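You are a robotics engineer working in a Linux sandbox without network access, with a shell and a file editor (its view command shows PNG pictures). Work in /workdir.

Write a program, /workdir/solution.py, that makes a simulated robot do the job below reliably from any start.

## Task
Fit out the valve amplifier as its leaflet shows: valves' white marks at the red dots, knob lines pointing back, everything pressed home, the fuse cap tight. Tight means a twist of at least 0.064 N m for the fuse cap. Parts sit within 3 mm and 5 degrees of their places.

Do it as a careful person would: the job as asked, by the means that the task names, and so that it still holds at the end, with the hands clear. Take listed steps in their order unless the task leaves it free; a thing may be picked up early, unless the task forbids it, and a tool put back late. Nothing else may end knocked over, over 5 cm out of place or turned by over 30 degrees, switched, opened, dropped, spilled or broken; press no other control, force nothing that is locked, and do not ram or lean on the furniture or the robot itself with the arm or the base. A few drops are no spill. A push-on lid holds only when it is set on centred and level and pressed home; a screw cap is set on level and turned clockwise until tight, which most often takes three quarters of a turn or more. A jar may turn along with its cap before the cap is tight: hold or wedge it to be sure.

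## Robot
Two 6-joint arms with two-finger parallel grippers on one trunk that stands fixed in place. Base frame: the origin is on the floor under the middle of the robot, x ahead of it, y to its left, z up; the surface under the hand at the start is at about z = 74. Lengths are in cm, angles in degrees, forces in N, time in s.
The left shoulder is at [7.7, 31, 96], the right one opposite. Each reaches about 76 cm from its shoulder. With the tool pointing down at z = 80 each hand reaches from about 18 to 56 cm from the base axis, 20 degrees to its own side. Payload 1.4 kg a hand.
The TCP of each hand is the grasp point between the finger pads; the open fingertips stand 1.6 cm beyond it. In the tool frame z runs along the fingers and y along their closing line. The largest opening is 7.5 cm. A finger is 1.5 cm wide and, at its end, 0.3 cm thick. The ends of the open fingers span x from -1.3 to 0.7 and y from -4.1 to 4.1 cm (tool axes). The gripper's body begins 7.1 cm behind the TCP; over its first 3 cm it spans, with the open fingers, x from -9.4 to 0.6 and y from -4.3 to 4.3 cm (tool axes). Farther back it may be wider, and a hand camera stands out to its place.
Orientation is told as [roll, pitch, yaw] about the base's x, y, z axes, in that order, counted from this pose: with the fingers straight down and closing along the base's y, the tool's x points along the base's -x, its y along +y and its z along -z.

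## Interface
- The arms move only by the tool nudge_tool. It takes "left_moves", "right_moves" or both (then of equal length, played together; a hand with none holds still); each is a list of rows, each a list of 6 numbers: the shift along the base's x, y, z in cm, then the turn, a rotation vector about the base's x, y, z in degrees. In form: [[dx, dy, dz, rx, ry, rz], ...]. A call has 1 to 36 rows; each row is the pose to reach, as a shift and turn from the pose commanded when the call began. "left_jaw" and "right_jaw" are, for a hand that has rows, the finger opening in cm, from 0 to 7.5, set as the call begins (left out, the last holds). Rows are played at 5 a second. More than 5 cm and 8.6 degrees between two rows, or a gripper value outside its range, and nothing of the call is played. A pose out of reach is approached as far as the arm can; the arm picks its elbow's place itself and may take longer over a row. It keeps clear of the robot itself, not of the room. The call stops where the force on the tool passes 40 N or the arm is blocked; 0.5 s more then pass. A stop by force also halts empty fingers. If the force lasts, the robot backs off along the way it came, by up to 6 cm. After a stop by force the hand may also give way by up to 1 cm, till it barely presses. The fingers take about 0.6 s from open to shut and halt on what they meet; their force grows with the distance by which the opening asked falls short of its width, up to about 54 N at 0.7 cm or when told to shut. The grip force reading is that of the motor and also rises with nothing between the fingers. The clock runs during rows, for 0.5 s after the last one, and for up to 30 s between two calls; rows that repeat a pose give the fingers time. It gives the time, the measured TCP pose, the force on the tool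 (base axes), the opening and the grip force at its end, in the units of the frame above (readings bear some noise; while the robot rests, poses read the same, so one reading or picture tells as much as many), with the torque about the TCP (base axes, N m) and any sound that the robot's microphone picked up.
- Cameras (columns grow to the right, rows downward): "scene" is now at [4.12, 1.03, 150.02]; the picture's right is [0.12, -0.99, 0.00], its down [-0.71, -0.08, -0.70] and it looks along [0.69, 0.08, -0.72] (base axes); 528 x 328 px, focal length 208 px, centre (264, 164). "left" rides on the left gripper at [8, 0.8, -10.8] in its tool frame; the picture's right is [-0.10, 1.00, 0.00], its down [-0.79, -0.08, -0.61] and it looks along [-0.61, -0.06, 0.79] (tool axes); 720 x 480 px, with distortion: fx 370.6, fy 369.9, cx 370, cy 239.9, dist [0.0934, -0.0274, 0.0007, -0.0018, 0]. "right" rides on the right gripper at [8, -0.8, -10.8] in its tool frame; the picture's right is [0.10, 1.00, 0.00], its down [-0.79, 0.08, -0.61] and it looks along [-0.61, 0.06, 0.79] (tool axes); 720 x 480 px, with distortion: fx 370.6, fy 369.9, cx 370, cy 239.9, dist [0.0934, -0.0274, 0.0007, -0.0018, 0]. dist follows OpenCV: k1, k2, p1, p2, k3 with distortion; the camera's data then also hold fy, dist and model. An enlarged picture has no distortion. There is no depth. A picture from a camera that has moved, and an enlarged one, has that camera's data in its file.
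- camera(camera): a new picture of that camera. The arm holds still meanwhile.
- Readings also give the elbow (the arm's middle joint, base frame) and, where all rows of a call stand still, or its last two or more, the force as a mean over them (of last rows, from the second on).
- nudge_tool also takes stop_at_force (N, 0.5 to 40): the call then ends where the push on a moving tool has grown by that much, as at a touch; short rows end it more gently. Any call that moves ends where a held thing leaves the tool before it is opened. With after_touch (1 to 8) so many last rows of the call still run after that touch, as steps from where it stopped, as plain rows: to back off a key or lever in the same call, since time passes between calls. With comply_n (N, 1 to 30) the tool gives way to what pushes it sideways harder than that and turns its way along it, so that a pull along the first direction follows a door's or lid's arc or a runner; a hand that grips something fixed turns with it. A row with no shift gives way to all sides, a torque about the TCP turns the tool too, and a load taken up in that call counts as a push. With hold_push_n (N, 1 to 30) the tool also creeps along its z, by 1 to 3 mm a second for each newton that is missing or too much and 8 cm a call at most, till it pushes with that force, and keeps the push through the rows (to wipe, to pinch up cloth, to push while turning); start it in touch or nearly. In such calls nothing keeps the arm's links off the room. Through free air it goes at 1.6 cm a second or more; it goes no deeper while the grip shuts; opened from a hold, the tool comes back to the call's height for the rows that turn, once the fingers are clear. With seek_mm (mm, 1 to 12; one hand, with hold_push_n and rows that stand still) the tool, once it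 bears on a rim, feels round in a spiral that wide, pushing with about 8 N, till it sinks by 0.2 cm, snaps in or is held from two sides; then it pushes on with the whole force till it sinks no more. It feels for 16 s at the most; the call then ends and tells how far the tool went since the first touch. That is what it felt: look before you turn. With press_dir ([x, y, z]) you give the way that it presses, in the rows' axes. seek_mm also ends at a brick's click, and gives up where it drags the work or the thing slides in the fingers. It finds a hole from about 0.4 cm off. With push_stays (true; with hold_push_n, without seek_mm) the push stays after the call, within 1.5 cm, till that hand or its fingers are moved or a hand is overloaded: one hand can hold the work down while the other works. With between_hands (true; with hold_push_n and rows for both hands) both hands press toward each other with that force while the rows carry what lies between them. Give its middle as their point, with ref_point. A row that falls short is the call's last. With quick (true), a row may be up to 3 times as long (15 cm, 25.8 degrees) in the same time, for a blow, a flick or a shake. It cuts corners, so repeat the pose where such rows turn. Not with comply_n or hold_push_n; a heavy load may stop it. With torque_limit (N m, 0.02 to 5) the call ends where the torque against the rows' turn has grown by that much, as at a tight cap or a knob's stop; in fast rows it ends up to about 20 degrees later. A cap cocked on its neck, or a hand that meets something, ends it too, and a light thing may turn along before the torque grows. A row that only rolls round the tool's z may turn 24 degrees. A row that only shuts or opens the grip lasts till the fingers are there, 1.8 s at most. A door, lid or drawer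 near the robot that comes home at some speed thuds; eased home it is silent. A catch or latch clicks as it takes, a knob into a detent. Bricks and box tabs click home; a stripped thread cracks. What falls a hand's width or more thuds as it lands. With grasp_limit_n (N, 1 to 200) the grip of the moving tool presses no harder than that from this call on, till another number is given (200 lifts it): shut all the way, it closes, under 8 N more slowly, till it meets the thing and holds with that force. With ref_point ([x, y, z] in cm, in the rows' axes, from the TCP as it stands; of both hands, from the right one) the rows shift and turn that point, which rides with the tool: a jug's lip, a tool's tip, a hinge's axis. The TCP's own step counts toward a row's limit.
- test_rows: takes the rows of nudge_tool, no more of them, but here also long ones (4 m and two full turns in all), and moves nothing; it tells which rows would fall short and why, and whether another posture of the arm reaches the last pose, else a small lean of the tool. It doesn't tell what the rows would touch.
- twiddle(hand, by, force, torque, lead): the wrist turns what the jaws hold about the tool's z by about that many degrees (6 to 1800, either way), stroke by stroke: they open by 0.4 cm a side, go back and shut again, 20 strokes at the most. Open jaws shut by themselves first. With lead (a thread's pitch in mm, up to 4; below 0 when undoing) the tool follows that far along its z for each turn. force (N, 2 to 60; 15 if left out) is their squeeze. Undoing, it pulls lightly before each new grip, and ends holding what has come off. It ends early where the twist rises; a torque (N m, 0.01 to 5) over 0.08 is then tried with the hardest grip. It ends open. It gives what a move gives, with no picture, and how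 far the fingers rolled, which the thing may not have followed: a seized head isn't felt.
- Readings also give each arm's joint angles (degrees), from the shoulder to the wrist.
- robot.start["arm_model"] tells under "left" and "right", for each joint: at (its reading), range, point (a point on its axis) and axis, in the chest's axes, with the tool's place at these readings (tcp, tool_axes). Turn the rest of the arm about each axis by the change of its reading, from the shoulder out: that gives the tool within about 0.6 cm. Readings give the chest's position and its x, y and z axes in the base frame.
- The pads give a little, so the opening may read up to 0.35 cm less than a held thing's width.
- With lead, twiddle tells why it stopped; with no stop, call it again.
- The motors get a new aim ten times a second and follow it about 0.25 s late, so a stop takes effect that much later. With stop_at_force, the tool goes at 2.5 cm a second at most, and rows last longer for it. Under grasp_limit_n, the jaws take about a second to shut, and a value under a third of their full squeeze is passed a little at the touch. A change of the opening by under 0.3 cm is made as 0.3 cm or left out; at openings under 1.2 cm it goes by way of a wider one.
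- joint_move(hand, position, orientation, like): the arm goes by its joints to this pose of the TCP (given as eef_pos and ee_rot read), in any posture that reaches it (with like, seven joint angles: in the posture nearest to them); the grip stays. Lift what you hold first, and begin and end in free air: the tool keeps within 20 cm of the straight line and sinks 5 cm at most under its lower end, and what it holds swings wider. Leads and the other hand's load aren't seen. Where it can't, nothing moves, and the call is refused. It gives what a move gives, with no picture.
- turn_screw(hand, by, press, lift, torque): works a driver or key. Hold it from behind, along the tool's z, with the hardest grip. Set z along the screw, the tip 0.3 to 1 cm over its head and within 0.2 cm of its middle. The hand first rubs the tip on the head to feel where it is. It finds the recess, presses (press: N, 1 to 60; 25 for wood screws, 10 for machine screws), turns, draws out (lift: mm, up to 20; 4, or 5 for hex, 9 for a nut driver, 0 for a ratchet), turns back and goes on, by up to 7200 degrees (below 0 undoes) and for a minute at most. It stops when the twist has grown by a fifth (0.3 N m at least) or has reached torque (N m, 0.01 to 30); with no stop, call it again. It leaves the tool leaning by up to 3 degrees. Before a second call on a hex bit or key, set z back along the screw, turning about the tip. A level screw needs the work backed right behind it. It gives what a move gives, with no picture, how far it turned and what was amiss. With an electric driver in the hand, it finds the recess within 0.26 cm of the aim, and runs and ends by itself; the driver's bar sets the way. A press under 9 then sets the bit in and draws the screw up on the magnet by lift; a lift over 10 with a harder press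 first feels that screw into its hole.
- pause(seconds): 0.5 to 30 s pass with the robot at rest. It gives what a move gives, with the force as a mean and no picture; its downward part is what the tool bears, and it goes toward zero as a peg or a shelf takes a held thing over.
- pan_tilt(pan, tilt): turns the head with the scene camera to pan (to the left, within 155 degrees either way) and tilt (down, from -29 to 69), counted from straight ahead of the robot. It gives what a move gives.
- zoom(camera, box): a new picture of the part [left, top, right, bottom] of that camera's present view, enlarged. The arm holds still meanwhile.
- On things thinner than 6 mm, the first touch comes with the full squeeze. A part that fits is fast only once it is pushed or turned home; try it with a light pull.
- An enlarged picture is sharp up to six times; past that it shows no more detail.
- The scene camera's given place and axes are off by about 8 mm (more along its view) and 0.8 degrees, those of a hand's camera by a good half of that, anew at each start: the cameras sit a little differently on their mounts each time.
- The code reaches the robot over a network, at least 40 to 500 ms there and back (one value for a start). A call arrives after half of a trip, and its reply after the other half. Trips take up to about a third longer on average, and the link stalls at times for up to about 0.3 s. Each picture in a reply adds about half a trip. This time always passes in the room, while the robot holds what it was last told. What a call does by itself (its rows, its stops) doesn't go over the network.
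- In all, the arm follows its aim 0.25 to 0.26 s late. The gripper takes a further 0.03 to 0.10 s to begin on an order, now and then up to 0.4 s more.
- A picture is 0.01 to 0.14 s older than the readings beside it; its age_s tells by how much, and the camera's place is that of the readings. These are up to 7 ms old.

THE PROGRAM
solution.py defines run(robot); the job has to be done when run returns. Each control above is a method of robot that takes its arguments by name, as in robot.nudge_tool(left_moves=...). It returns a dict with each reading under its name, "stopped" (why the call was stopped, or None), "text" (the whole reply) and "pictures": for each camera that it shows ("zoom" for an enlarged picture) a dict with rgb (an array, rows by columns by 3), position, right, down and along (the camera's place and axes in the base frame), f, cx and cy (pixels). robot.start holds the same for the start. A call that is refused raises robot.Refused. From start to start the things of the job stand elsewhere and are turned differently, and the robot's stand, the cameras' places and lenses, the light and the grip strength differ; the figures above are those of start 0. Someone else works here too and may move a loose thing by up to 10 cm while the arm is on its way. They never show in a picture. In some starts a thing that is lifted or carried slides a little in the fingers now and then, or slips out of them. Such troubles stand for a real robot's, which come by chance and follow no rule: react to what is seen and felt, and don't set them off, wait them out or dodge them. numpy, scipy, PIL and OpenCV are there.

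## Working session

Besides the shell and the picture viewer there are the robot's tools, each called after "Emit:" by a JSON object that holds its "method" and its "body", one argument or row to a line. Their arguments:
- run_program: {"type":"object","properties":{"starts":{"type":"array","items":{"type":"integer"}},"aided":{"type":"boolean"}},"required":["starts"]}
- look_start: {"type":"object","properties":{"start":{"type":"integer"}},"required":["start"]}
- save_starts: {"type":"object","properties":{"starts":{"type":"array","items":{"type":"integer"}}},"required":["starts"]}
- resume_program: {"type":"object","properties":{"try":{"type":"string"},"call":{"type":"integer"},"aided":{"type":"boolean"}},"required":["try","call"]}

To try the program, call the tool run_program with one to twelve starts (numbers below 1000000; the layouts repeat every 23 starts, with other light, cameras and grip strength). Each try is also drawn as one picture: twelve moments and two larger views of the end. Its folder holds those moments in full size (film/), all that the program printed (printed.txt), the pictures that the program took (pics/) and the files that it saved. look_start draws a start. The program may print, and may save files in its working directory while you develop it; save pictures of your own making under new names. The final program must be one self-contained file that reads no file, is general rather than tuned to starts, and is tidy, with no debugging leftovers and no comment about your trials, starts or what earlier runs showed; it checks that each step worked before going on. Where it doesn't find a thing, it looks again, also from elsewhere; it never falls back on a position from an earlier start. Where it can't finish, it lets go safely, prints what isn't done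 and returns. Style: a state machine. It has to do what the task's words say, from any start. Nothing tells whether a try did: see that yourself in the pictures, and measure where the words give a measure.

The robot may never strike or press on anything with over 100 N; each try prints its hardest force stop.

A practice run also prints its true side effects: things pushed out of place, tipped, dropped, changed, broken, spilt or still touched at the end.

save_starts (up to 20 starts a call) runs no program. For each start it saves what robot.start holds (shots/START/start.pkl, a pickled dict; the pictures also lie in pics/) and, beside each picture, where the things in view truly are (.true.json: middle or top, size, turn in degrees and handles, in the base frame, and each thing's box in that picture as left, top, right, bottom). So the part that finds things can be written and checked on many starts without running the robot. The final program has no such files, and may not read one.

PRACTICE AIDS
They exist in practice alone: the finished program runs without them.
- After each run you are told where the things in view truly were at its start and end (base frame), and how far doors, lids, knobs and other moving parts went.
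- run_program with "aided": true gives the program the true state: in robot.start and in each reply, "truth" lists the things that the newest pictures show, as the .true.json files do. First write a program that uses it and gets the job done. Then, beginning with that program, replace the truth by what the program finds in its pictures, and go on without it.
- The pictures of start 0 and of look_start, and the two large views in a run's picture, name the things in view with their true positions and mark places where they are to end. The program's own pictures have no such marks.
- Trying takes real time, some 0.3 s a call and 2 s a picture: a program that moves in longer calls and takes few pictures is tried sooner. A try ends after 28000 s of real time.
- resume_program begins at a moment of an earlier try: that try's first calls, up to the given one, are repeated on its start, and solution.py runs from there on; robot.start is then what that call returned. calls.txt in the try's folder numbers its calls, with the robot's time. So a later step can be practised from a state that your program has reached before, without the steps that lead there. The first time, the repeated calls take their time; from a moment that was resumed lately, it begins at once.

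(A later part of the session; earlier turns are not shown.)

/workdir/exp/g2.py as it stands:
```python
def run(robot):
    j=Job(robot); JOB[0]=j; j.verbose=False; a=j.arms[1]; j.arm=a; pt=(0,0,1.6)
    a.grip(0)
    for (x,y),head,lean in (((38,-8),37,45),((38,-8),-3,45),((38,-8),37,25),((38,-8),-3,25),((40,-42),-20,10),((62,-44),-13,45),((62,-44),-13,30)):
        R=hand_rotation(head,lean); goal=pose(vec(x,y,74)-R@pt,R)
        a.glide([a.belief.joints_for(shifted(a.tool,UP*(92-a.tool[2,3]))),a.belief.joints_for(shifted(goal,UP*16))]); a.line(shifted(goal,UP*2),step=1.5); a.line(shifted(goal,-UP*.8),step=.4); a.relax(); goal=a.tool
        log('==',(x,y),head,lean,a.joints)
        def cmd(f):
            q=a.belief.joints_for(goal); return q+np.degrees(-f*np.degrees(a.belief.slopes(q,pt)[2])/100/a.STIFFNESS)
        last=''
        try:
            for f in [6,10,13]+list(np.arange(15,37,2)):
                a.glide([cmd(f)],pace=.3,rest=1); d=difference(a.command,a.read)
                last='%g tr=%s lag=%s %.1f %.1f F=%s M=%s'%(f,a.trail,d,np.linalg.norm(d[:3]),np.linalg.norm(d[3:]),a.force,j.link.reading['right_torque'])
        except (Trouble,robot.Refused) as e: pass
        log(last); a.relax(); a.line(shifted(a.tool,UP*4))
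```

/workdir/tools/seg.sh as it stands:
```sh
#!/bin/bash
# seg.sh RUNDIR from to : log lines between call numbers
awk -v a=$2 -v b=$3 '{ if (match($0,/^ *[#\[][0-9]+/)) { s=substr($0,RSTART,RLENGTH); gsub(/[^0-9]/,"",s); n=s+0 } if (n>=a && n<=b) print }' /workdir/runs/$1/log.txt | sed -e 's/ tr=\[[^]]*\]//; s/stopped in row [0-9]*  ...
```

```bash
cd /workdir && python3 tools/ins.py 044,045,049 knob | cut -c1-120; W=190 tools/seg.sh 049_start110 0 600 | grep -A22 "press small knob" | head -40
```

```text
44_105  496 small knob (+0.28 -0.26 r-0.1 +0.4 +0.1) t0: 0.73/t2 >press snap t0
44_105  564 large knob (+0.13 -0.11 r-0.1 -0.0 +0.0) t0: 0.83/t1 >press 15N 18N snap t0 16N
44_106  528 small knob (+0.12 +0.14 r-0.3 +0.2 -0.6) t0: 0.80/t1 >press 15N 16N snap t1 15N
44_106  573 large knob (+0.04 +0.10 r-0.2 +0.7 -0.2) t1: 0.74/t2 >press 13N 17N 15N snap t0
044_80  562 small knob (+0.11 +0.07 r-0.4 +0.1 -0.0) t0: 0.89/t1 >press 18N snap t0 18N
044_80  606 large knob (+0.03 +0.12 r-0.2 +0.5 -0.1) t0: 0.66/t2 >press 16N 19N snap t0 15N
044_97  492 small knob (+0.04 +0.01 r-0.1 +0.3 -0.3) t1: 0.92/t1 0.21/t1 >press snap t0
044_97  534 large knob (+0.04 +0.01 r-0.4 +0.1 -0.0) t0: 0.70/t1 >press snap t0
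45_100  563 small knob (+0.01 +0.07 r+0.3 +0.4 +0.0) t1: 1.08/t1 0.26/t1 >press snap t0
45_100  598 large knob (+0.10 +0.07 r-0.2 +0.0 -0.0) t0: 1.18/t1 0.12/t1 >press 23N snap t0
45_101  512 small knob (+0.01 +0.03 r-0.1 +0.4 +0.2) t1: 1.06/t1 0.39/t1 >press snap t0
45_101  552 large knob (-0.04 -0.01 r+0.3 +0.4 -0.1) t0: 0.92/t1 0.28/t1 >press snap t0
45_104  506 small knob (+0.07 +0.01 r-0.0 +0.3 -0.0) t0: 1.06/t1 0.44/t1 >press 20N snap t0
45_104  566 large knob (+0.11 +0.03 r+0.2 -0.4 +0.2) t0: 0.88/t0 >press snap t0
45_107  518 small knob (+0.06 +0.06 r+0.0 +0.2 +0.0) t0: 1.03/t1 0.48/t1 >press snap t0
45_107  558 large knob (+0.02 +0.02 r+0.3 +0.3 +0.6) t0: 0.83/t1 >press snap t0
45_108  514 small knob (+0.05 -0.02 r-0.0 +0.4 +0.3) t0: 1.07/t1 0.34/t1 >press snap t0
45_108  554 large knob (+0.05 -0.04 r-0.1 +0.1 -0.1) t0: 0.75/t1 >press snap t0
045_98  501 small knob (+0.08 -0.01 r+0.4 +0.0 -0.2) t0: 0.91/t1 0.27/t1 >press snap t0
045_98  565 large knob (+0.00 +0.05 r+0.1 +0.2 -0.2) t0: 0.74/t1 >press 21N snap t0
49_100  470 small knob (+0.09 +0.15 r+0.4 +0.5 +0.2) t1: 0.86/t1 >press snap t0
49_100  504 large knob (+0.11 +0.11 r-0.0 -0.0 -0.2) t0: 0.87/t1 >press 22N snap t0
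49_102  520 small knob (+0.21 -0.11 r+0.2 +0.3 +0.4) t0: 0.80/t2 >press 13N 17N snap t0 20N
49_102  590 large knob (+0.24 -0.19 r+0.3 -0.0 +0.2) t0: 1.23/t3 0.06/t3 >press 21N snap t0
49_109  521 small knob (+0.14 -0.06 r+0.1 +0.1 +0.0) t0: 1.02/t1 0.28/t1 >press 21N snap t0
49_109  569 large knob (+0.02 +0.04 r+0.3 +0.5 +0.0) t1: 0.70/t1 >press 21N snap t0
49_110  452 small knob (+0.29 -0.17 r+0.1 +0.1 +0.4) t0: 0.81/t2 >press 13N 19N snap t0 19N
49_110  546 large knob (+0.20 -0.18 r+0.4 +0.1 -0.5) t0: 0.76/t2 >press 15N 19N snap t0 18N
49_112  527 small knob (+0.08 +0.09 r+0.5 +0.4 +0.6) t1: 1.13/t1 0.60/t1 >press snap t0
49_112  568 large knob (-0.03 -0.07 r+0.0 +0.4 -0.5) t0: 1.02/t1 0.29/t1 >press snap t0
49_113  584 small knob (+0.09 +0.19 r-0.4 +0.4 +0.2) t1: 0.65/t2 >press 19N snap t0
49_113  618 large knob (+0.08 +0.10 r-0.3 +0.5 +0.1) t1: 0.77/t2 >press 16N snap t0
49_114  546 small knob (+0.06 +0.07 r+0.1 +0.2 +0.3) t0: 1.08/t1 0.40/t1 >press snap t0
49_114  591 large knob (-0.04 +0.05 r-0.1 +0.7 +0.2) t1: 0.76/t1 >press 21N snap t0
[454] press small knob 
 #455 nudge3 off=[-0.43 0.09 -0.12 -0.46 0.97 0.46] Fz=13 Mz=0.03 o=2.0/45.3 T(28.1, 39.7, 80.5)/46/0 
 #456 nudge6 off=[-0. 0.06 0.03 -0.42 0.02 0.57] Fz=2 Mz=0.0 o=2.0/45.3 T(28.1, 39.7, 80.5)/45/0 
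 #457 nudge2 off=[ 0.02 0.07 0.04 -0.37 -0.06 0.57] Fz=-0 Mz=-0.01 o=2.0/45.5 T(28.1, 39.7, 80.5)/45/0 
 #458 sight amplifier 0.94/109 dtool=[ 0.05 -0.03 0.01 -0.07 -0.07 0.02] off=[ 0.04 0.01 0.05 -0.46 -0.06 0.59] 0.0s
 #458 slid small knob 0.83/148 dheld=[0. 0. 0. 0. 0. 0.] off=[ 0.04 0.01 0.05 -0.46 -0.06 0.59] 0.0s
 #459 held small knob 0.99/150 dheld=[-0.02 -0.01 0.01 -0.1 -0.01 -0. ] off=[ 0.02 -0. 0.06 -0.57 -0.07 0.59] 0.1s
 #460 nudge3 off=[-0.43 0.08 -0.3 -0.29 1.2 0.44] Fz=19 Mz=0.03 o=2.0/45.3 T(28.1, 39.7, 80.4)/45/0 heard: snap
 #461 nudge24 off=[-0.55 0.16 -0.45 -0.38 -0.17 1.25] Fz=19 Mz=0.29 o=2.02/45.8 T(28.1, 39.7, 80.4)/45/1 
 #462 nudge6 off=[ 0.04 0.03 -0.15 -0.42 -1.55 1.65] Fz=0 Mz=0.16 o=2.02/45.9 T(28.1, 39.7, 80.4)/45/0 
 #463 nudge2 off=[ 0.06 0.02 -0.14 -0.49 -1.59 1.7 ] Fz=-0 Mz=0.16 o=2.02/45.9 T(28.1, 39.7, 80.4)/45/0 
[463] release small knob 
 #464 nudge4 off=[ 0.06 0.02 -0.14 -0.49 -1.59 1.7 ] Fz=0 Mz=0.0 o=2.92/0.0 T(28.1, 39.7, 80.4)/45/0 
 #465 nudge5 p=[27.54 40.46 84.64] Fz=-2 Mz=0.02 o=2.92/0.1 T(28.1, 39.7, 80.4)/45/0 
[465] check small knob 
 #466 sight amplifier 0.92/110 dtool=[ 0.03 -0.06 -0.03 -0.14 -0.01 -0.13] 0.0s
 #466 seated small knob 0.69/202 off=[ 0.01 0. -0.06 -0.1 -0.18 -0.57] T(28.1, 39.7, 80.4)/45/0
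[466] survey small knob 
 #467 nudge12 p=[ 6.89 54.29 99.12] Fz=-1 Mz=0.0 o=2.92/0.0 T(28.1, 39.7, 80.4)/45/0 
 #468 pan_t0 p=[ 6.89 54.29 99.12] Fz=-1 Mz=0.01 o=2.92/0.0 T(28.1, 39.7, 80.4)/45/0 
 #470 outlook scene eye=[ 0.46 6.11 148.14]
 #471 measure amplifier guess=[36.16 40.68] -> [36.19 40.68] 45 s=0.94/182 like=0.75 m=1 0.0s
[471] search small knob 
```

```bash
cd /workdir && cat src/vision.py
```

```text
# ------------------------------------------------------------------ solids

class Solid:
    """A shape between the corners low and high, which tells how far points lie outside it."""
    low = high = None

    def corners(self):
        return np.array(list(itertools.product(*zip(self.low, self.high))))


class Lathe(Solid):
    """A solid of revolution about z, given by (radius, height) corners from the bottom up."""

    def __init__(self, profile):
        self.r, self.z = np.array(profile, float).T
        self.radius, self.bottom, self.top = self.r.max(), self.z[0], self.z[-1]
        self.low, self.high = vec(-self.radius, -self.radius, self.bottom), vec(self.radius, self.radius, self.top)

    def radius_at(self, z):
        return np.interp(z, self.z + np.arange(len(self.z)) * 1e-6, self.r)

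    def distance(self, points):
        out = np.hypot(points[..., 0], points[..., 1]) - self.radius_at(points[..., 2])
        beyond = np.maximum(self.bottom - points[..., 2], points[..., 2] - self.top)
        return np.where((out > 0) & (beyond > 0), np.hypot(out, beyond), np.maximum(out, beyond))


class Box(Solid):
    def __init__(self, low, high):
        self.low, self.high = vec(*low), vec(*high)
        self.middle, self.half = (self.high + self.low) / 2, (self.high - self.low) / 2

    def distance(self, points):
        d = np.abs(points - self.middle) - self.half
        return np.linalg.norm(np.maximum(d, 0), axis=-1) + np.minimum(d.max(axis=-1), 0)

    def grid(self, step, height):
        x, y = np.meshgrid(*(np.arange(self.low[k], self.high[k], step) for k in (0, 1)))
        return np.c_[x.ravel(), y.ravel(), np.full(x.size, height)]


class Gripper(Solid):
    """The hand in its tool frame, at a given opening."""
    Z = vec(-6.0, -5.2, -4.6, -3.6, -2.8, -1.6, -0.5, 1.6)
    BACK = vec(-9.7, -9.6, -7.5, -5.6, -4.7, -3.5, -2.6, -0.8)
    THICK = vec(2.6, 2.6, 2.6, 1.9, 1.5, 1.05, 0.7, 0.3)
    FRONT = 0.55

    def __init__(self, opening):
        self.gap = opening / 2
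        wide = max(4.4, self.gap + 2.6, 5.5 - self.gap)
        self.rack = Box((-9.7, -wide, -8.5), (0.7, wide, -5.8))
        self.low, self.high = self.rack.low, vec(0.7, wide, self.Z[-1])

    def distance(self, points):
        x, y, z = points[..., 0], np.abs(points[..., 1]) - self.gap, points[..., 2]
        finger = np.maximum.reduce([x - self.FRONT, 0.75 * (np.interp(z, self.Z, self.BACK) - x), -y,
                                    y - np.interp(z, self.Z, self.THICK), z - self.Z[-1], self.Z[0] - z])
        return np.minimum(finger, self.rack.distance(points))

    def skin(self):
        """Points on the hand's surface: the fingers first, then rack, motor and camera."""
        fingers = []
        for z in np.linspace(self.Z[-1], self.Z[0], 12):
            back, thick = np.interp(z, self.Z, self.BACK), np.interp(z, self.Z, self.THICK)
            for x in np.linspace(back, self.FRONT, 2 + int((self.FRONT - back) / 1.5)):
                fingers += [(x, side * (self.gap + t), z) for side in (-1, 1) for t in (0, thick)]
        wide = self.rack.half[1]
        body = [(x, y, z) for x in np.linspace(-9.7, 0.7, 7) for y in np.linspace(-wide, wide, 7)
                for z in (-5.8, -8.5)]
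        body += [(-4.4 + 3.2 * math.cos(a), 3.2 * math.sin(a), z) for z in (-11, -13, -15, -17, -19, -21)
                 for a in np.arange(0, 6.28, 0.785)]
        body += [(x, 0, -11.5) for x in (0.5, 2, 3.5, 5, 6.5)]
        body += [(8.5 + 1.7 * math.cos(a), y, -11.8 + 1.7 * math.sin(a)) for y in (-2, 0, 2)
                 for a in np.arange(0, 6.28, 1.57)]
        return np.array(fingers + body)


def hidden(points, eye, solids):
    """Which points are screened from the eye by solids, each as (shape, pose, margin)."""
    screened = np.zeros(len(points), bool)
    for shape, place, margin in solids:
        back = inverse(place)
        start = apply(back, points)
        way = apply(back, eye) - start + 1e-9
        length = np.linalg.norm(way, axis=1)
        way /= length[:, None]
        first, last = (shape.low - margin - start) / way, (shape.high + margin - start) / way
        near = np.maximum(np.minimum(first, last).max(axis=1), 0.1)
        far = np.minimum(np.maximum(first, last).min(axis=1), length)
        hit = (near < far) & ~screened
        if hit.any():
            steps = np.linspace(near[hit], far[hit], int(np.clip((far - near)[hit].max() / 0.13, 4, 70)), axis=1)
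            screened[hit] = (shape.distance(start[hit, None] + way[hit, None] * steps[..., None]) < margin).any(axis=1)
    return screened


# ---------------------------------------------------------------- pictures

class View:
    """A picture with its lens; points are given in the camera's own frame."""

    def __init__(self, picture):
        self.rgb = np.asarray(picture["rgb"], np.float32)
        self.size = vec(self.rgb.shape[1], self.rgb.shape[0])
        self.focal = vec(picture["f"], picture.get("fy") or picture["f"])
        self.centre = vec(picture["cx"], picture["cy"]) - 0.5
        self.dist = np.array(picture.get("dist") if picture.get("dist") is not None else [0] * 5, float)
        u, _, vt = np.linalg.svd(np.array([picture["right"], picture["down"], picture["along"]], float).T)
        self.pose = pose(picture["position"], u @ vt)

    def project(self, points):
        depth = np.maximum(points[..., 2], 0.5)
        x, y = points[..., 0] / depth, points[..., 1] / depth
        if self.dist.any():
            k1, k2, p1, p2, k3 = self.dist
            r = np.minimum(x * x + y * y, 2.0)
            gain = 1 + r * (k1 + r * (k2 + r * k3))
            x, y = (x * gain + 2 * p1 * x * y + p2 * (r + 2 * x * x),
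                    y * gain + 2 * p2 * x * y + p1 * (r + 2 * y * y))
        return np.stack([x, y], axis=-1) * self.focal + self.centre

    def contains(self, pixels, border=3):
        return ((pixels > border) & (pixels < self.size - 1 - border)).all(axis=-1)

    def sample(self, pixels, image=None):
        """Colours (or values of another image of this size) at the pixels."""
        image = self.rgb if image is None else image
        flat = np.asarray(pixels, np.float32).reshape(-1, 2)
        padded = np.resize(flat, (-(-len(flat) // 1024), 1024, 2))
        values = cv2.remap(image, padded, None, cv2.INTER_LINEAR, borderMode=cv2.BORDER_REPLICATE)
        return values.reshape((-1,) + image.shape[2:])[:len(flat)].reshape(pixels.shape[:-1] + image.shape[2:])


# ------------------------------------------------- fitting models to pictures

class Marks:
    """Points of a model: on edges (with their tangents) or the middles of small dark spots."""

    def __init__(self, points=(), tangents=(), spot=0.0):
        self.points = np.array(points, float).reshape(-1, 3)
        self.tangents = np.broadcast_to(np.array(tangents, float).reshape(-1, 3), self.points.shape)
        self.spot = np.broadcast_to(np.array(spot, float), len(self.points))

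    def __add__(self, other):
        return Marks(np.r_[self.points, other.points], np.r_[self.tangents, other.tangents],
                     np.r_[self.spot, other.spot])

    def __getitem__(self, keep):
        return Marks(self.points[keep], self.tangents[keep], self.spot[keep])

    def __len__(self):
        return len(self.points)

    def moved(self, T):
        return Marks(apply(T, self.points), self.tangents @ T[:3, :3].T, self.spot)


def line_marks(start, end, spacing):
    start, end = vec(*start), vec(*end)
    count = max(1, int(np.linalg.norm(end - start) / spacing))
    return Marks(start + (end - start) * (np.arange(count)[:, None] + 0.5) / count, unit(end - start))


def ring_marks(radius, height, spacing):
    angle = np.linspace(0, 2 * np.pi, max(12, int(2 * np.pi * radius / spacing)), endpoint=False)
    c, s = np.cos(angle), np.sin(angle)
    return Marks(np.c_[radius * c, radius * s, 0 * c + height], np.c_[-s, c, 0 * c])


def flank_marks(lower, upper, eye, spacing):
    """The two outline edges of the cone between two (radius, height) corners."""
    (r1, z1), (r2, z2) = lower, upper
    cosine = (r1 + (r2 - r1) / (z2 - z1) * (eye[2] - z1)) / max(math.hypot(eye[0], eye[1]), 1e-6)
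    marks = Marks()
    if abs(cosine) < 0.97:
        for side in (-1, 1):
            a = math.atan2(eye[1], eye[0]) + side * math.acos(cosine)
            c, s = math.cos(a), math.sin(a)
            marks += line_marks((r1 * c, r1 * s, z1), (r2 * c, r2 * s, z2), spacing)
    return marks


def dome_marks(radius, base, top, eye):
    """The outline of a dome, half an ellipsoid, that rises from the height base to top."""
    size, centre = vec(radius, radius, top - base), vec(0, 0, base)
    toward = (eye - centre) / size
    far = toward @ toward
    side = unit(np.cross(UP, toward))
    up, angle = unit(np.cross(toward, side)), np.linspace(0.1, np.pi - 0.1, 24)[:, None]
    points = toward / far + math.sqrt(max(1 - 1 / far, 0)) * (np.cos(angle) * side + np.sin(angle) * up)
    return Marks(centre + size * points, unit(size * (np.cos(angle) * up - np.sin(angle) * side)))


def normals_of(view, T, marks):
    """Pixels of the marks, their normals in the picture and the pixels to a cm there."""
    inside = apply(T, marks.points)
    pixels = view.project(inside)
    along = unit(view.project(apply(T, marks.points + 0.01 * marks.tangents)) - pixels + 1e-9)
    return pixels, along[:, ::-1] * (1, -1), view.focal[0] / inside[:, 2]


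def find_edges(view, T, marks, reach):
    """For each mark the nearest strong edge across it: pixel, normal and weight."""
    pixels, normals, scale = normals_of(view, T, marks)
    span = max(1.5, reach * float(np.median(scale)))
    step = max(0.5, span / 12)
    half = int(span / step) + 6
    across = np.arange(-half, half + 1) * step
    aside = np.linspace(-1, 1, 5) * float(np.clip(0.04 * np.median(scale), 1.2, 4))
    grid = (pixels[:, None, None] + normals[:, None, None] * across[:, None, None]
            + (normals[:, ::-1] * (1, -1))[:, None, None] * aside[:, None])
    profile = view.sample(grid).mean(axis=2)
    blur = max(0.9 / step, 1.0)
    slope = np.linalg.norm(ndimage.gaussian_filter1d(profile, blur, axis=1, order=1), axis=-1) * blur
    level = ndimage.gaussian_filter1d(profile.mean(axis=-1), 2 * blur, axis=1)
    strength = slope / (0.012 * level + 0.7)
    peak = (slope >= np.roll(slope, 1, 1)) & (slope > np.roll(slope, -1, 1)) & (np.abs(across) <= span)
    merit = peak * strength / (strength + 4) * np.exp(-(across / span) ** 2)
    row, best = np.arange(len(pixels)), np.clip(merit.argmax(axis=1), 1, len(across) - 2)
    a, b, c = (slope[row, best + k] for k in (-1, 0, 1))
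    offset = across[best] + step * np.clip(0.5 * (a - c) / np.minimum(a - 2 * b + c, -1e-6), -1, 1)
    weight = np.clip((strength[row, best] - 1.0) / 2.5, 0, 1) * peak[row, best]
    return pixels + normals * offset[:, None], normals, weight


def find_spots(view, T, marks, reach):
    """For each mark the middle of the nearest dark spot in its level plane: pixel and weight."""
    found, weight = np.zeros((len(marks), 2)), np.zeros(len(marks))
    for size in np.unique(marks.spot):
        which = marks.spot == size
        step = size / 3
        half = int((reach + 2.5 * size) / step)
        axis = np.arange(-half, half + 1) * step
        grid = np.stack(np.meshgrid(axis, axis, [0.0], indexing="ij"), axis=-1)[:, :, 0]
        shade = view.sample(view.project(apply(T, marks.points[which, None, None] + grid)))[..., 1]
        wide = ndimage.gaussian_filter(shade, (0, 4.5, 4.5), mode="nearest")
        dark = 1 - ndimage.gaussian_filter(shade, (0, 2, 2), mode="nearest") / (wide + 1)
        far = np.linalg.norm(grid, axis=-1)
        peak = (dark == ndimage.maximum_filter(dark, (1, 3, 3))) & (far <= reach + step)
        merit = peak * np.clip(dark, 0, 0.1) * np.exp(-(far / (reach + step)) ** 2)
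        row = np.arange(which.sum())
        i, j = np.clip(np.unravel_index(merit.reshape(len(row), -1).argmax(axis=1), far.shape), 1, 2 * half - 1)
        middle = dark[row, i, j]
        point, roundness = marks.points[which] + grid[i, j], []
        for k, (a, c) in enumerate(((dark[row, i - 1, j], dark[row, i + 1, j]),
                                    (dark[row, i, j - 1], dark[row, i, j + 1]))):
            curve = np.minimum(a - 2 * middle + c, -1e-6)
            point[:, k] += step * np.clip(0.5 * (a - c) / curve, -1, 1)
            roundness.append(-curve)
        found[which] = view.project(apply(T, point))
        weight[which] = (np.clip((middle - 0.015) / 0.03, 0, 1) * peak[row, i, j]
                         * (np.minimum(*roundness) > 0.15 * np.maximum(*roundness)))
    return found, weight


class Fit:
    """A model's pose in the camera's frame, the share of its marks that were met, and its covariance."""

    def __init__(self, T, support, count, covariance):
        self.T, self.support, self.count, self.covariance = T, support, count, covariance
        self.merit = support * math.sqrt(count)


def variances(*sigmas):
    return np.diag(np.square(sigmas))


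def nudged(T, step):
    return T @ pose(step[:3], rot(step[3:]))


def own_step(T, start):
    """The step, in the model's own axes, that leads from start to T."""
    d = inverse(start) @ T
    return np.r_[d[:3, 3], rotvec(d[:3, :3])]


def pixel_slopes(view, T, points):
    base = view.project(apply(T, points))
    return base, np.stack([(view.project(apply(nudged(T, e * 0.01), points)) - base) / 0.01 for e in np.eye(6)], -1)


def visible_marks(view, T, marks):
    inside = apply(T, marks.points)
    return marks[view.contains(view.project(inside)) & (inside[:, 2] > 2)]


def refine(view, marks_for, T, prior, spread, reaches):
    """Move the model onto the picture's edges and spots, searching ever less far."""
    stiffness = np.linalg.inv(spread)
    support, total, normal = 0.0, 0, stiffness
    for reach in reaches:
        marks, pairs = visible_marks(view, T, marks_for(T)), []
        edges, spots = marks[marks.spot == 0], marks[marks.spot > 0]
        total = len(edges) + 4 * len(spots)
        if total < 8:
            return Fit(T, 0.0, total, spread)
        if len(edges):
            pairs.append((edges.points, *find_edges(view, T, edges, reach), 1.0))
        if len(spots):
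            found, weight = find_spots(view, T, spots, reach)
            pairs += [(spots.points, found, np.tile(axis, (len(spots), 1)), weight, 2.0) for axis in np.eye(2)]
        for _ in range(3):
            normal, pull, support = stiffness.copy(), -stiffness @ own_step(T, prior), 0.0
            for points, found, across, weight, worth in pairs:
                pixels, slopes = pixel_slopes(view, T, points)
                miss = ((found - pixels) * across).sum(axis=1)
                J = np.einsum("nk,nkp->np", across, slopes)
                noise = np.maximum(0.35 * reach * view.focal[0] / apply(T, points)[:, 2], 0.6)
                agree = weight / (1 + (miss / noise) ** 2) ** 2
                w = worth * agree / noise ** 2 / 2
                normal += J.T @ (J * w[:, None])
                pull += J.T @ (w * miss)
                support += worth * (np.minimum(2 * weight, 1) * (np.abs(miss) < 1.5 * noise)).sum()
            T = nudged(T, np.linalg.solve(normal, pull))
    return Fit(T, support / total, total, np.linalg.inv(normal))


def evidence_maps(view, blur):
    """Blurred maps of edge direction (three tensor parts) and of small dark spots."""
    smooth = cv2.GaussianBlur(view.rgb, (0, 0), max(0.8, blur / 4))
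    gain = max(0.9, blur / 4) / (0.012 * smooth.mean(axis=2) + 0.7) / 8
    gx, gy = (cv2.Sobel(smooth, cv2.CV_32F, *order) * gain[..., None] for order in ((1, 0), (0, 1)))
    tensor = np.stack([(gx * gx).sum(2), (gx * gy).sum(2), (gy * gy).sum(2)], axis=-1)
    tensor /= (tensor[..., 0] + tensor[..., 2] + 9)[..., None]
    green = cv2.GaussianBlur(view.rgb[..., 1], (0, 0), 0.7)
    size = 2 * int(2.5 * blur) + 3
    ground = cv2.morphologyEx(green, cv2.MORPH_CLOSE, np.ones((size, size), np.uint8))
    dark = np.clip(4 * (1 - green / (ground + 1)) - 0.4, 0, 1) * (ground > 0.7 * np.percentile(green, 80))
    dark = cv2.dilate(dark.astype(np.float32), np.ones((int(blur) | 1,) * 2, np.uint8))
    return cv2.GaussianBlur(np.dstack([tensor, dark]).astype(np.float32), (0, 0), 0.7 * blur)


def search(view, marks, T, shifts, variants, grain, keep):
    """The best few poses among the variants of T, each shifted by each of the shifts (model axes)."""
    marks = visible_marks(view, T, marks)
    if len(marks) < 6:
        return [T]
    marks = marks[(marks.spot > 0) | (np.arange(len(marks)) % (1 + len(marks) // 220) == 0)]
    maps = evidence_maps(view, max(1.0, grain * view.focal[0] / np.median(apply(T, marks.points)[:, 2])))
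    scores = []
    for variant in variants:
        base, slopes = pixel_slopes(view, variant, marks.points)
        nx, ny = normals_of(view, variant, marks)[1].T
        pixels = base + np.einsum("nkp,sp->snk", slopes[..., :3], shifts)
        m = view.sample(pixels, maps)
        edge = m[..., 0] * (nx * nx - 0.5 * ny * ny) + 3 * m[..., 1] * nx * ny + m[..., 2] * (ny * ny - 0.5 * nx * nx)
        scores.append((np.where(marks.spot > 0, 3 * m[..., 3], edge) * view.contains(pixels)).sum(axis=1))
    scores = np.array(scores)
    best, score, chosen = scores.argmax(axis=0), scores.max(axis=0), []
    for _ in range(keep):
        k = int(score.argmax())
        chosen.append(variants[best[k]] @ pose(shifts[k]))
        score[np.linalg.norm(shifts - shifts[k], axis=1) < 3 * grain] = -np.inf
    return chosen


def disc(radius, step, first=(1, 0, 0), second=(0, 1, 0)):
    """A grid of shifts over a disc in the plane of two directions."""
    axis = np.arange(-int(radius / step), int(radius / step) + 1) * step
    a, b = (g.ravel() for g in np.meshgrid(axis, axis))
    return (np.outer(a, first) + np.outer(b, second))[np.hypot(a, b) <= radius]
```

```bash
cd /workdir && cat src/kin.py; cat tools/lib.py; cat tools/g2.py
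```

```text
import collections
import contextlib
import itertools
import math

import cv2
import numpy as np
from scipy import ndimage
from scipy.spatial.transform import Rotation

# ---------------------------------------------------------------- geometry

UP = np.array([0.0, 0.0, 1.0])
TOOL_DOWN = np.diag([-1.0, 1.0, -1.0])


def vec(*values):
    return np.array(values, float)


def unit(v):
    return v / np.linalg.norm(v, axis=-1, keepdims=True)


def wrap(degrees):
    return (degrees + 180.0) % 360.0 - 180.0


def rot(rotvec):
    """Rotation matrix of a rotation vector in degrees."""
    return cv2.Rodrigues(np.radians(np.asarray(rotvec, float)))[0]


def rotvec(matrix):
    return Rotation.from_matrix(matrix).as_rotvec(degrees=True)


def rot_z(degrees):
    c, s = math.cos(math.radians(degrees)), math.sin(math.radians(degrees))
    return np.array([[c, -s, 0], [s, c, 0], [0, 0, 1.0]])


def rot_y(degrees):
    c, s = math.cos(math.radians(degrees)), math.sin(math.radians(degrees))
    return np.array([[c, 0, s], [0, 1.0, 0], [-s, 0, c]])


def rot_x(degrees):
    c, s = math.cos(math.radians(degrees)), math.sin(math.radians(degrees))
    return np.array([[1.0, 0, 0], [0, c, -s], [0, s, c]])


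def pose(position=(0, 0, 0), rotation=None):
    T = np.eye(4)
    T[:3, 3] = position
    if rotation is not None:
        T[:3, :3] = rotation
    return T


def inverse(T):
    return pose(-T[:3, :3].T @ T[:3, 3], T[:3, :3].T)


def apply(T, points):
    return np.asarray(points, float) @ T[:3, :3].T + T[:3, 3]


def shifted(T, shift):
    return pose(T[:3, 3] + shift, T[:3, :3])


def difference(goal, start):
    """Shift and turn (base axes) that lead from one pose to another."""
    return np.r_[goal[:3, 3] - start[:3, 3], rotvec(goal[:3, :3] @ start[:3, :3].T)]


def stepped(T, step):
    return pose(T[:3, 3] + step[:3], rot(step[3:]) @ T[:3, :3])


def bearing(direction):
    return math.degrees(math.atan2(direction[1], direction[0]))


def hand_rotation(heading, lean):
    """Jaws level, the camera behind the fingers looking toward heading, fingers leaning that way."""
    return rot_z(heading) @ rot_y(-lean) @ TOOL_DOWN


# -------------------------------------------------------------- kinematics

class Kinematics:
    """Closed-form model of one arm, with its lengths taken from the robot's arm model."""

    def __init__(self, model, chest):
        keep = [0, 1, 3, 4, 5, 6]
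        point = np.array(model["point"], float)[keep] + chest
        axis = np.array(model["axis"], float)[keep]
        at = np.array(model["at"], float)[keep]
        self.limits = np.array(model["range"], float)[keep]
        self.foot = vec(point[0, 0], point[0, 1], point[1, 2])
        self.side = float(np.sign(axis[0, 2]))
        self.offset = np.linalg.norm(point[1, :2] - point[0, :2])
        self.upper = np.linalg.norm(point[2] - point[1])
        fore = point[3] - point[2]
        self.fore = np.linalg.norm(fore)
        self.crank = at[1] + at[2] - math.degrees(math.atan2(np.hypot(*fore[:2]), fore[2]))
        self.wrist = np.linalg.norm(np.cross(point[4] - point[3], axis[4]))
        centre = point[4] - axis[4] * np.dot(point[4] - point[3], axis[4])
        self.reach = np.array(model["tool_axes"], float) @ (np.array(model["tcp"]) + chest - centre)
        self.reach[1] = 0.0

    def frames(self, q):
        """Points and axes of the six joints, and the tool's pose."""
        plane = rot_z(self.side * q[0])
        across, up = plane[:, 1], UP
        shoulder = self.foot + self.offset * plane[:, 0]
        elbow = shoulder + self.upper * (plane @ rot_y(q[1]))[:, 2]
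        wrist = elbow + self.fore * (plane @ rot_y(q[1] + q[2] - self.crank))[:, 2]
        link = plane @ rot_y(q[1] + q[2] + q[3])
        centre = wrist + self.wrist * link[:, 2]
        R = link @ rot_x(self.side * (q[4] - 90.0)) @ rot_z(q[5] * self.side)
        points = np.array([self.foot, shoulder, elbow, wrist, centre, centre])
        axes = np.array([self.side * up, across, across, across, self.side * link[:, 0], self.side * R[:, 2]])
        return points, axes, pose(centre + R @ self.reach, R)

    def solve(self, T):
        """Joint angles (elbow up) for a tool pose, or None where it is out of reach."""
        R = T[:3, :3]
        centre = T[:3, 3] - R @ self.reach - self.foot
        heading = bearing(centre)
        local = rot_z(-heading) @ R
        swing = -math.degrees(math.asin(np.clip(local[1, 2], -1, 1)))
        pitch = math.degrees(math.atan2(local[0, 2], local[2, 2])) % 360.0
        last = (rot_y(pitch) @ rot_x(swing)).T @ local
        roll = math.degrees(math.atan2(last[1, 0], last[0, 0]))
        out = math.hypot(centre[0], centre[1]) - self.offset - self.wrist * math.sin(math.radians(pitch))
        high = centre[2] - self.wrist * math.cos(math.radians(pitch))
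        span = math.hypot(out, high)
        cosine = (span ** 2 - self.upper ** 2 - self.fore ** 2) / (2 * self.upper * self.fore)
        if abs(cosine) > 1:
            return None
        bend = math.acos(cosine)
        lift = math.degrees(math.atan2(out, high) - math.atan2(self.fore * math.sin(bend),
                                                               self.upper + self.fore * cosine))
        elbow = math.degrees(bend) + self.crank
        return vec(self.side * heading, lift, elbow, pitch - lift - elbow, 90 + self.side * swing,
                   self.side * roll)
import sys,json,glob,pickle,os,time
from scipy import optimize
os.chdir('/workdir')
for f in ('kin','vision','model','parts','arm','plan','see','find','job'): exec(compile(open('src/%s.py'%f).read(),'src/%s.py'%f,'exec'))
exec(open('exp/aid.py').read())
np.set_printoptions(precision=2,suppress=True,linewidth=200)
class FakeRobot:
    def __init__(s,n): s.start=pickle.load(open('shots/%d/start.pkl'%n,'rb'))
def all_truth(n):
    out={}
    for m in (n,n+23):
        for f in glob.glob('shots/%d/pics/*.true.json'%m):
            d=json.load(open(f))
            for t in (d if isinstance(d,list) else d.get('things',d)): out[(t['name'],tuple(t['centre']))]=t
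    return list(out.values())
def load(f):
    f=f.replace('.png','')
    d=json.load(open(f+'.json')); d['rgb']=cv2.imread(f+'.png')[...,::-1].copy()
    return d
def show(name,im): cv2.imwrite('/workdir/view/'+name+'.png',np.ascontiguousarray(im[...,::-1]) if im.ndim==3 else im)
s_=open('tools/shape.py').read(); exec(s_[s_.index('def draw'):])
def kept(run):
    f=open(run+'/keep.pkl','rb'); out=[]
    while True:
        try: out.append(pickle.load(f))
        except EOFError: break
    return out[0] if len(out)==1 and isinstance(out[0],list) else out
class _U(pickle.Unpickler):
    def persistent_load(s,n): return globals()[n]
def job_of(k):
    import io; j=_U(io.BytesIO(k['job'])).load(); j.link.reading=k.get('reading'); j.room.amplifier.valves=j.room.parts[:4]; return j
def views_of(run,k):
    f=pic_files(run); return [View(load(f[n])) for n in k['ns']]
def view_of(run,k):
    return View(load(pic_files(run)[k['n']]))
OFF={'021':113}
def pic_files(run):
    calls=[int(l.split()[0])-OFF.get(run[5:8],0) for l in open(run+'/calls.txt') if l.split()[3] in ('camera','zoom')]
    fs=[f for f in sorted(glob.glob(run+'/pics/*.png'),key=lambda f:int(f.split('/')[-1].split('_')[0])) if '/000_' not in f]
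    return dict(zip(calls[::-1],fs[::-1]))
def run_truth(run):
    out={}
    for k in kept(run):
        for t in k.get('truth') or []: out[(t['name'],tuple(t['centre']))]=t
    return list(out.values())
def find_run(s):
    a=s.split(':'); return sorted(glob.glob('runs/%s_start%s'%(a[0],a[1] if len(a)>1 else '*')))[0]
def fresh(j):
    for p,f in zip(j.room.parts,parts_in_order()):
        k={a:getattr(p,a) for a in ('place','fitted')}; p.__dict__.clear(); p.__dict__.update(f.__dict__); p.__dict__.update(k)
    return j
exec(open('/workdir/tools/lib.py').read())
SP=float(os.environ.get('SP',.12)); want=sys.argv[1]; rows=[]; sup=[]
for run in sorted(glob.glob('runs/04[459]*')):
    K=kept(run); st=None; first=False
    for k in K:
        if k['kind']=='state': st=k['name']; first=True
        if k['kind']=='sight' and k['name']=='amplifier' and st=='align' and first:
            j=job_of(k)
            if j.part.name!=want or j.gate!=len(j.part.gates)-1: continue
            first=False
            t=[t for t in k['reading'].get('truth') or [] if t['name']==TRUE_NAME[want]]
            v=views_of(run,k)[0]; out=[]; s=''
            n=int(run.split('start')[1]); A=amp_of(n)@pose((-.2,0,0))
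            if not t: continue
            true=min((apply(inverse(A@j.part.seat),x['centre']) for x in t),key=np.linalg.norm)
            for mode in ('own','collar'):
                j=job_of(k); arm=j.arm
                if mode=='own': j.room.amplifier.valves=[]
                fit=sight(arm,v,j.room.amplifier,j.room)
                est=apply(inverse(j.room.seat(j.part))@arm.tool@arm.held,(0,0,CENTRE[want]))
                out.append(est-true); sup.append(fit.support)
                s+='%s %.2f/%3d %s | '%(mode[:4],fit.support,fit.count,est-true)
            if len(sys.argv)>2: print(run[5:],k['ns'][0],s)
            rows.append(out)
rows=np.array(rows); sup=np.reshape(sup,(-1,2)); print(want,len(rows),'mean',*rows.mean(0),'std',*rows.std(0),'diff',(rows[:,1]-rows[:,0]).mean(0),(rows[:,1]-rows[:,0]).std(0),'sup',sup.mean(0),sup.min(0))
```

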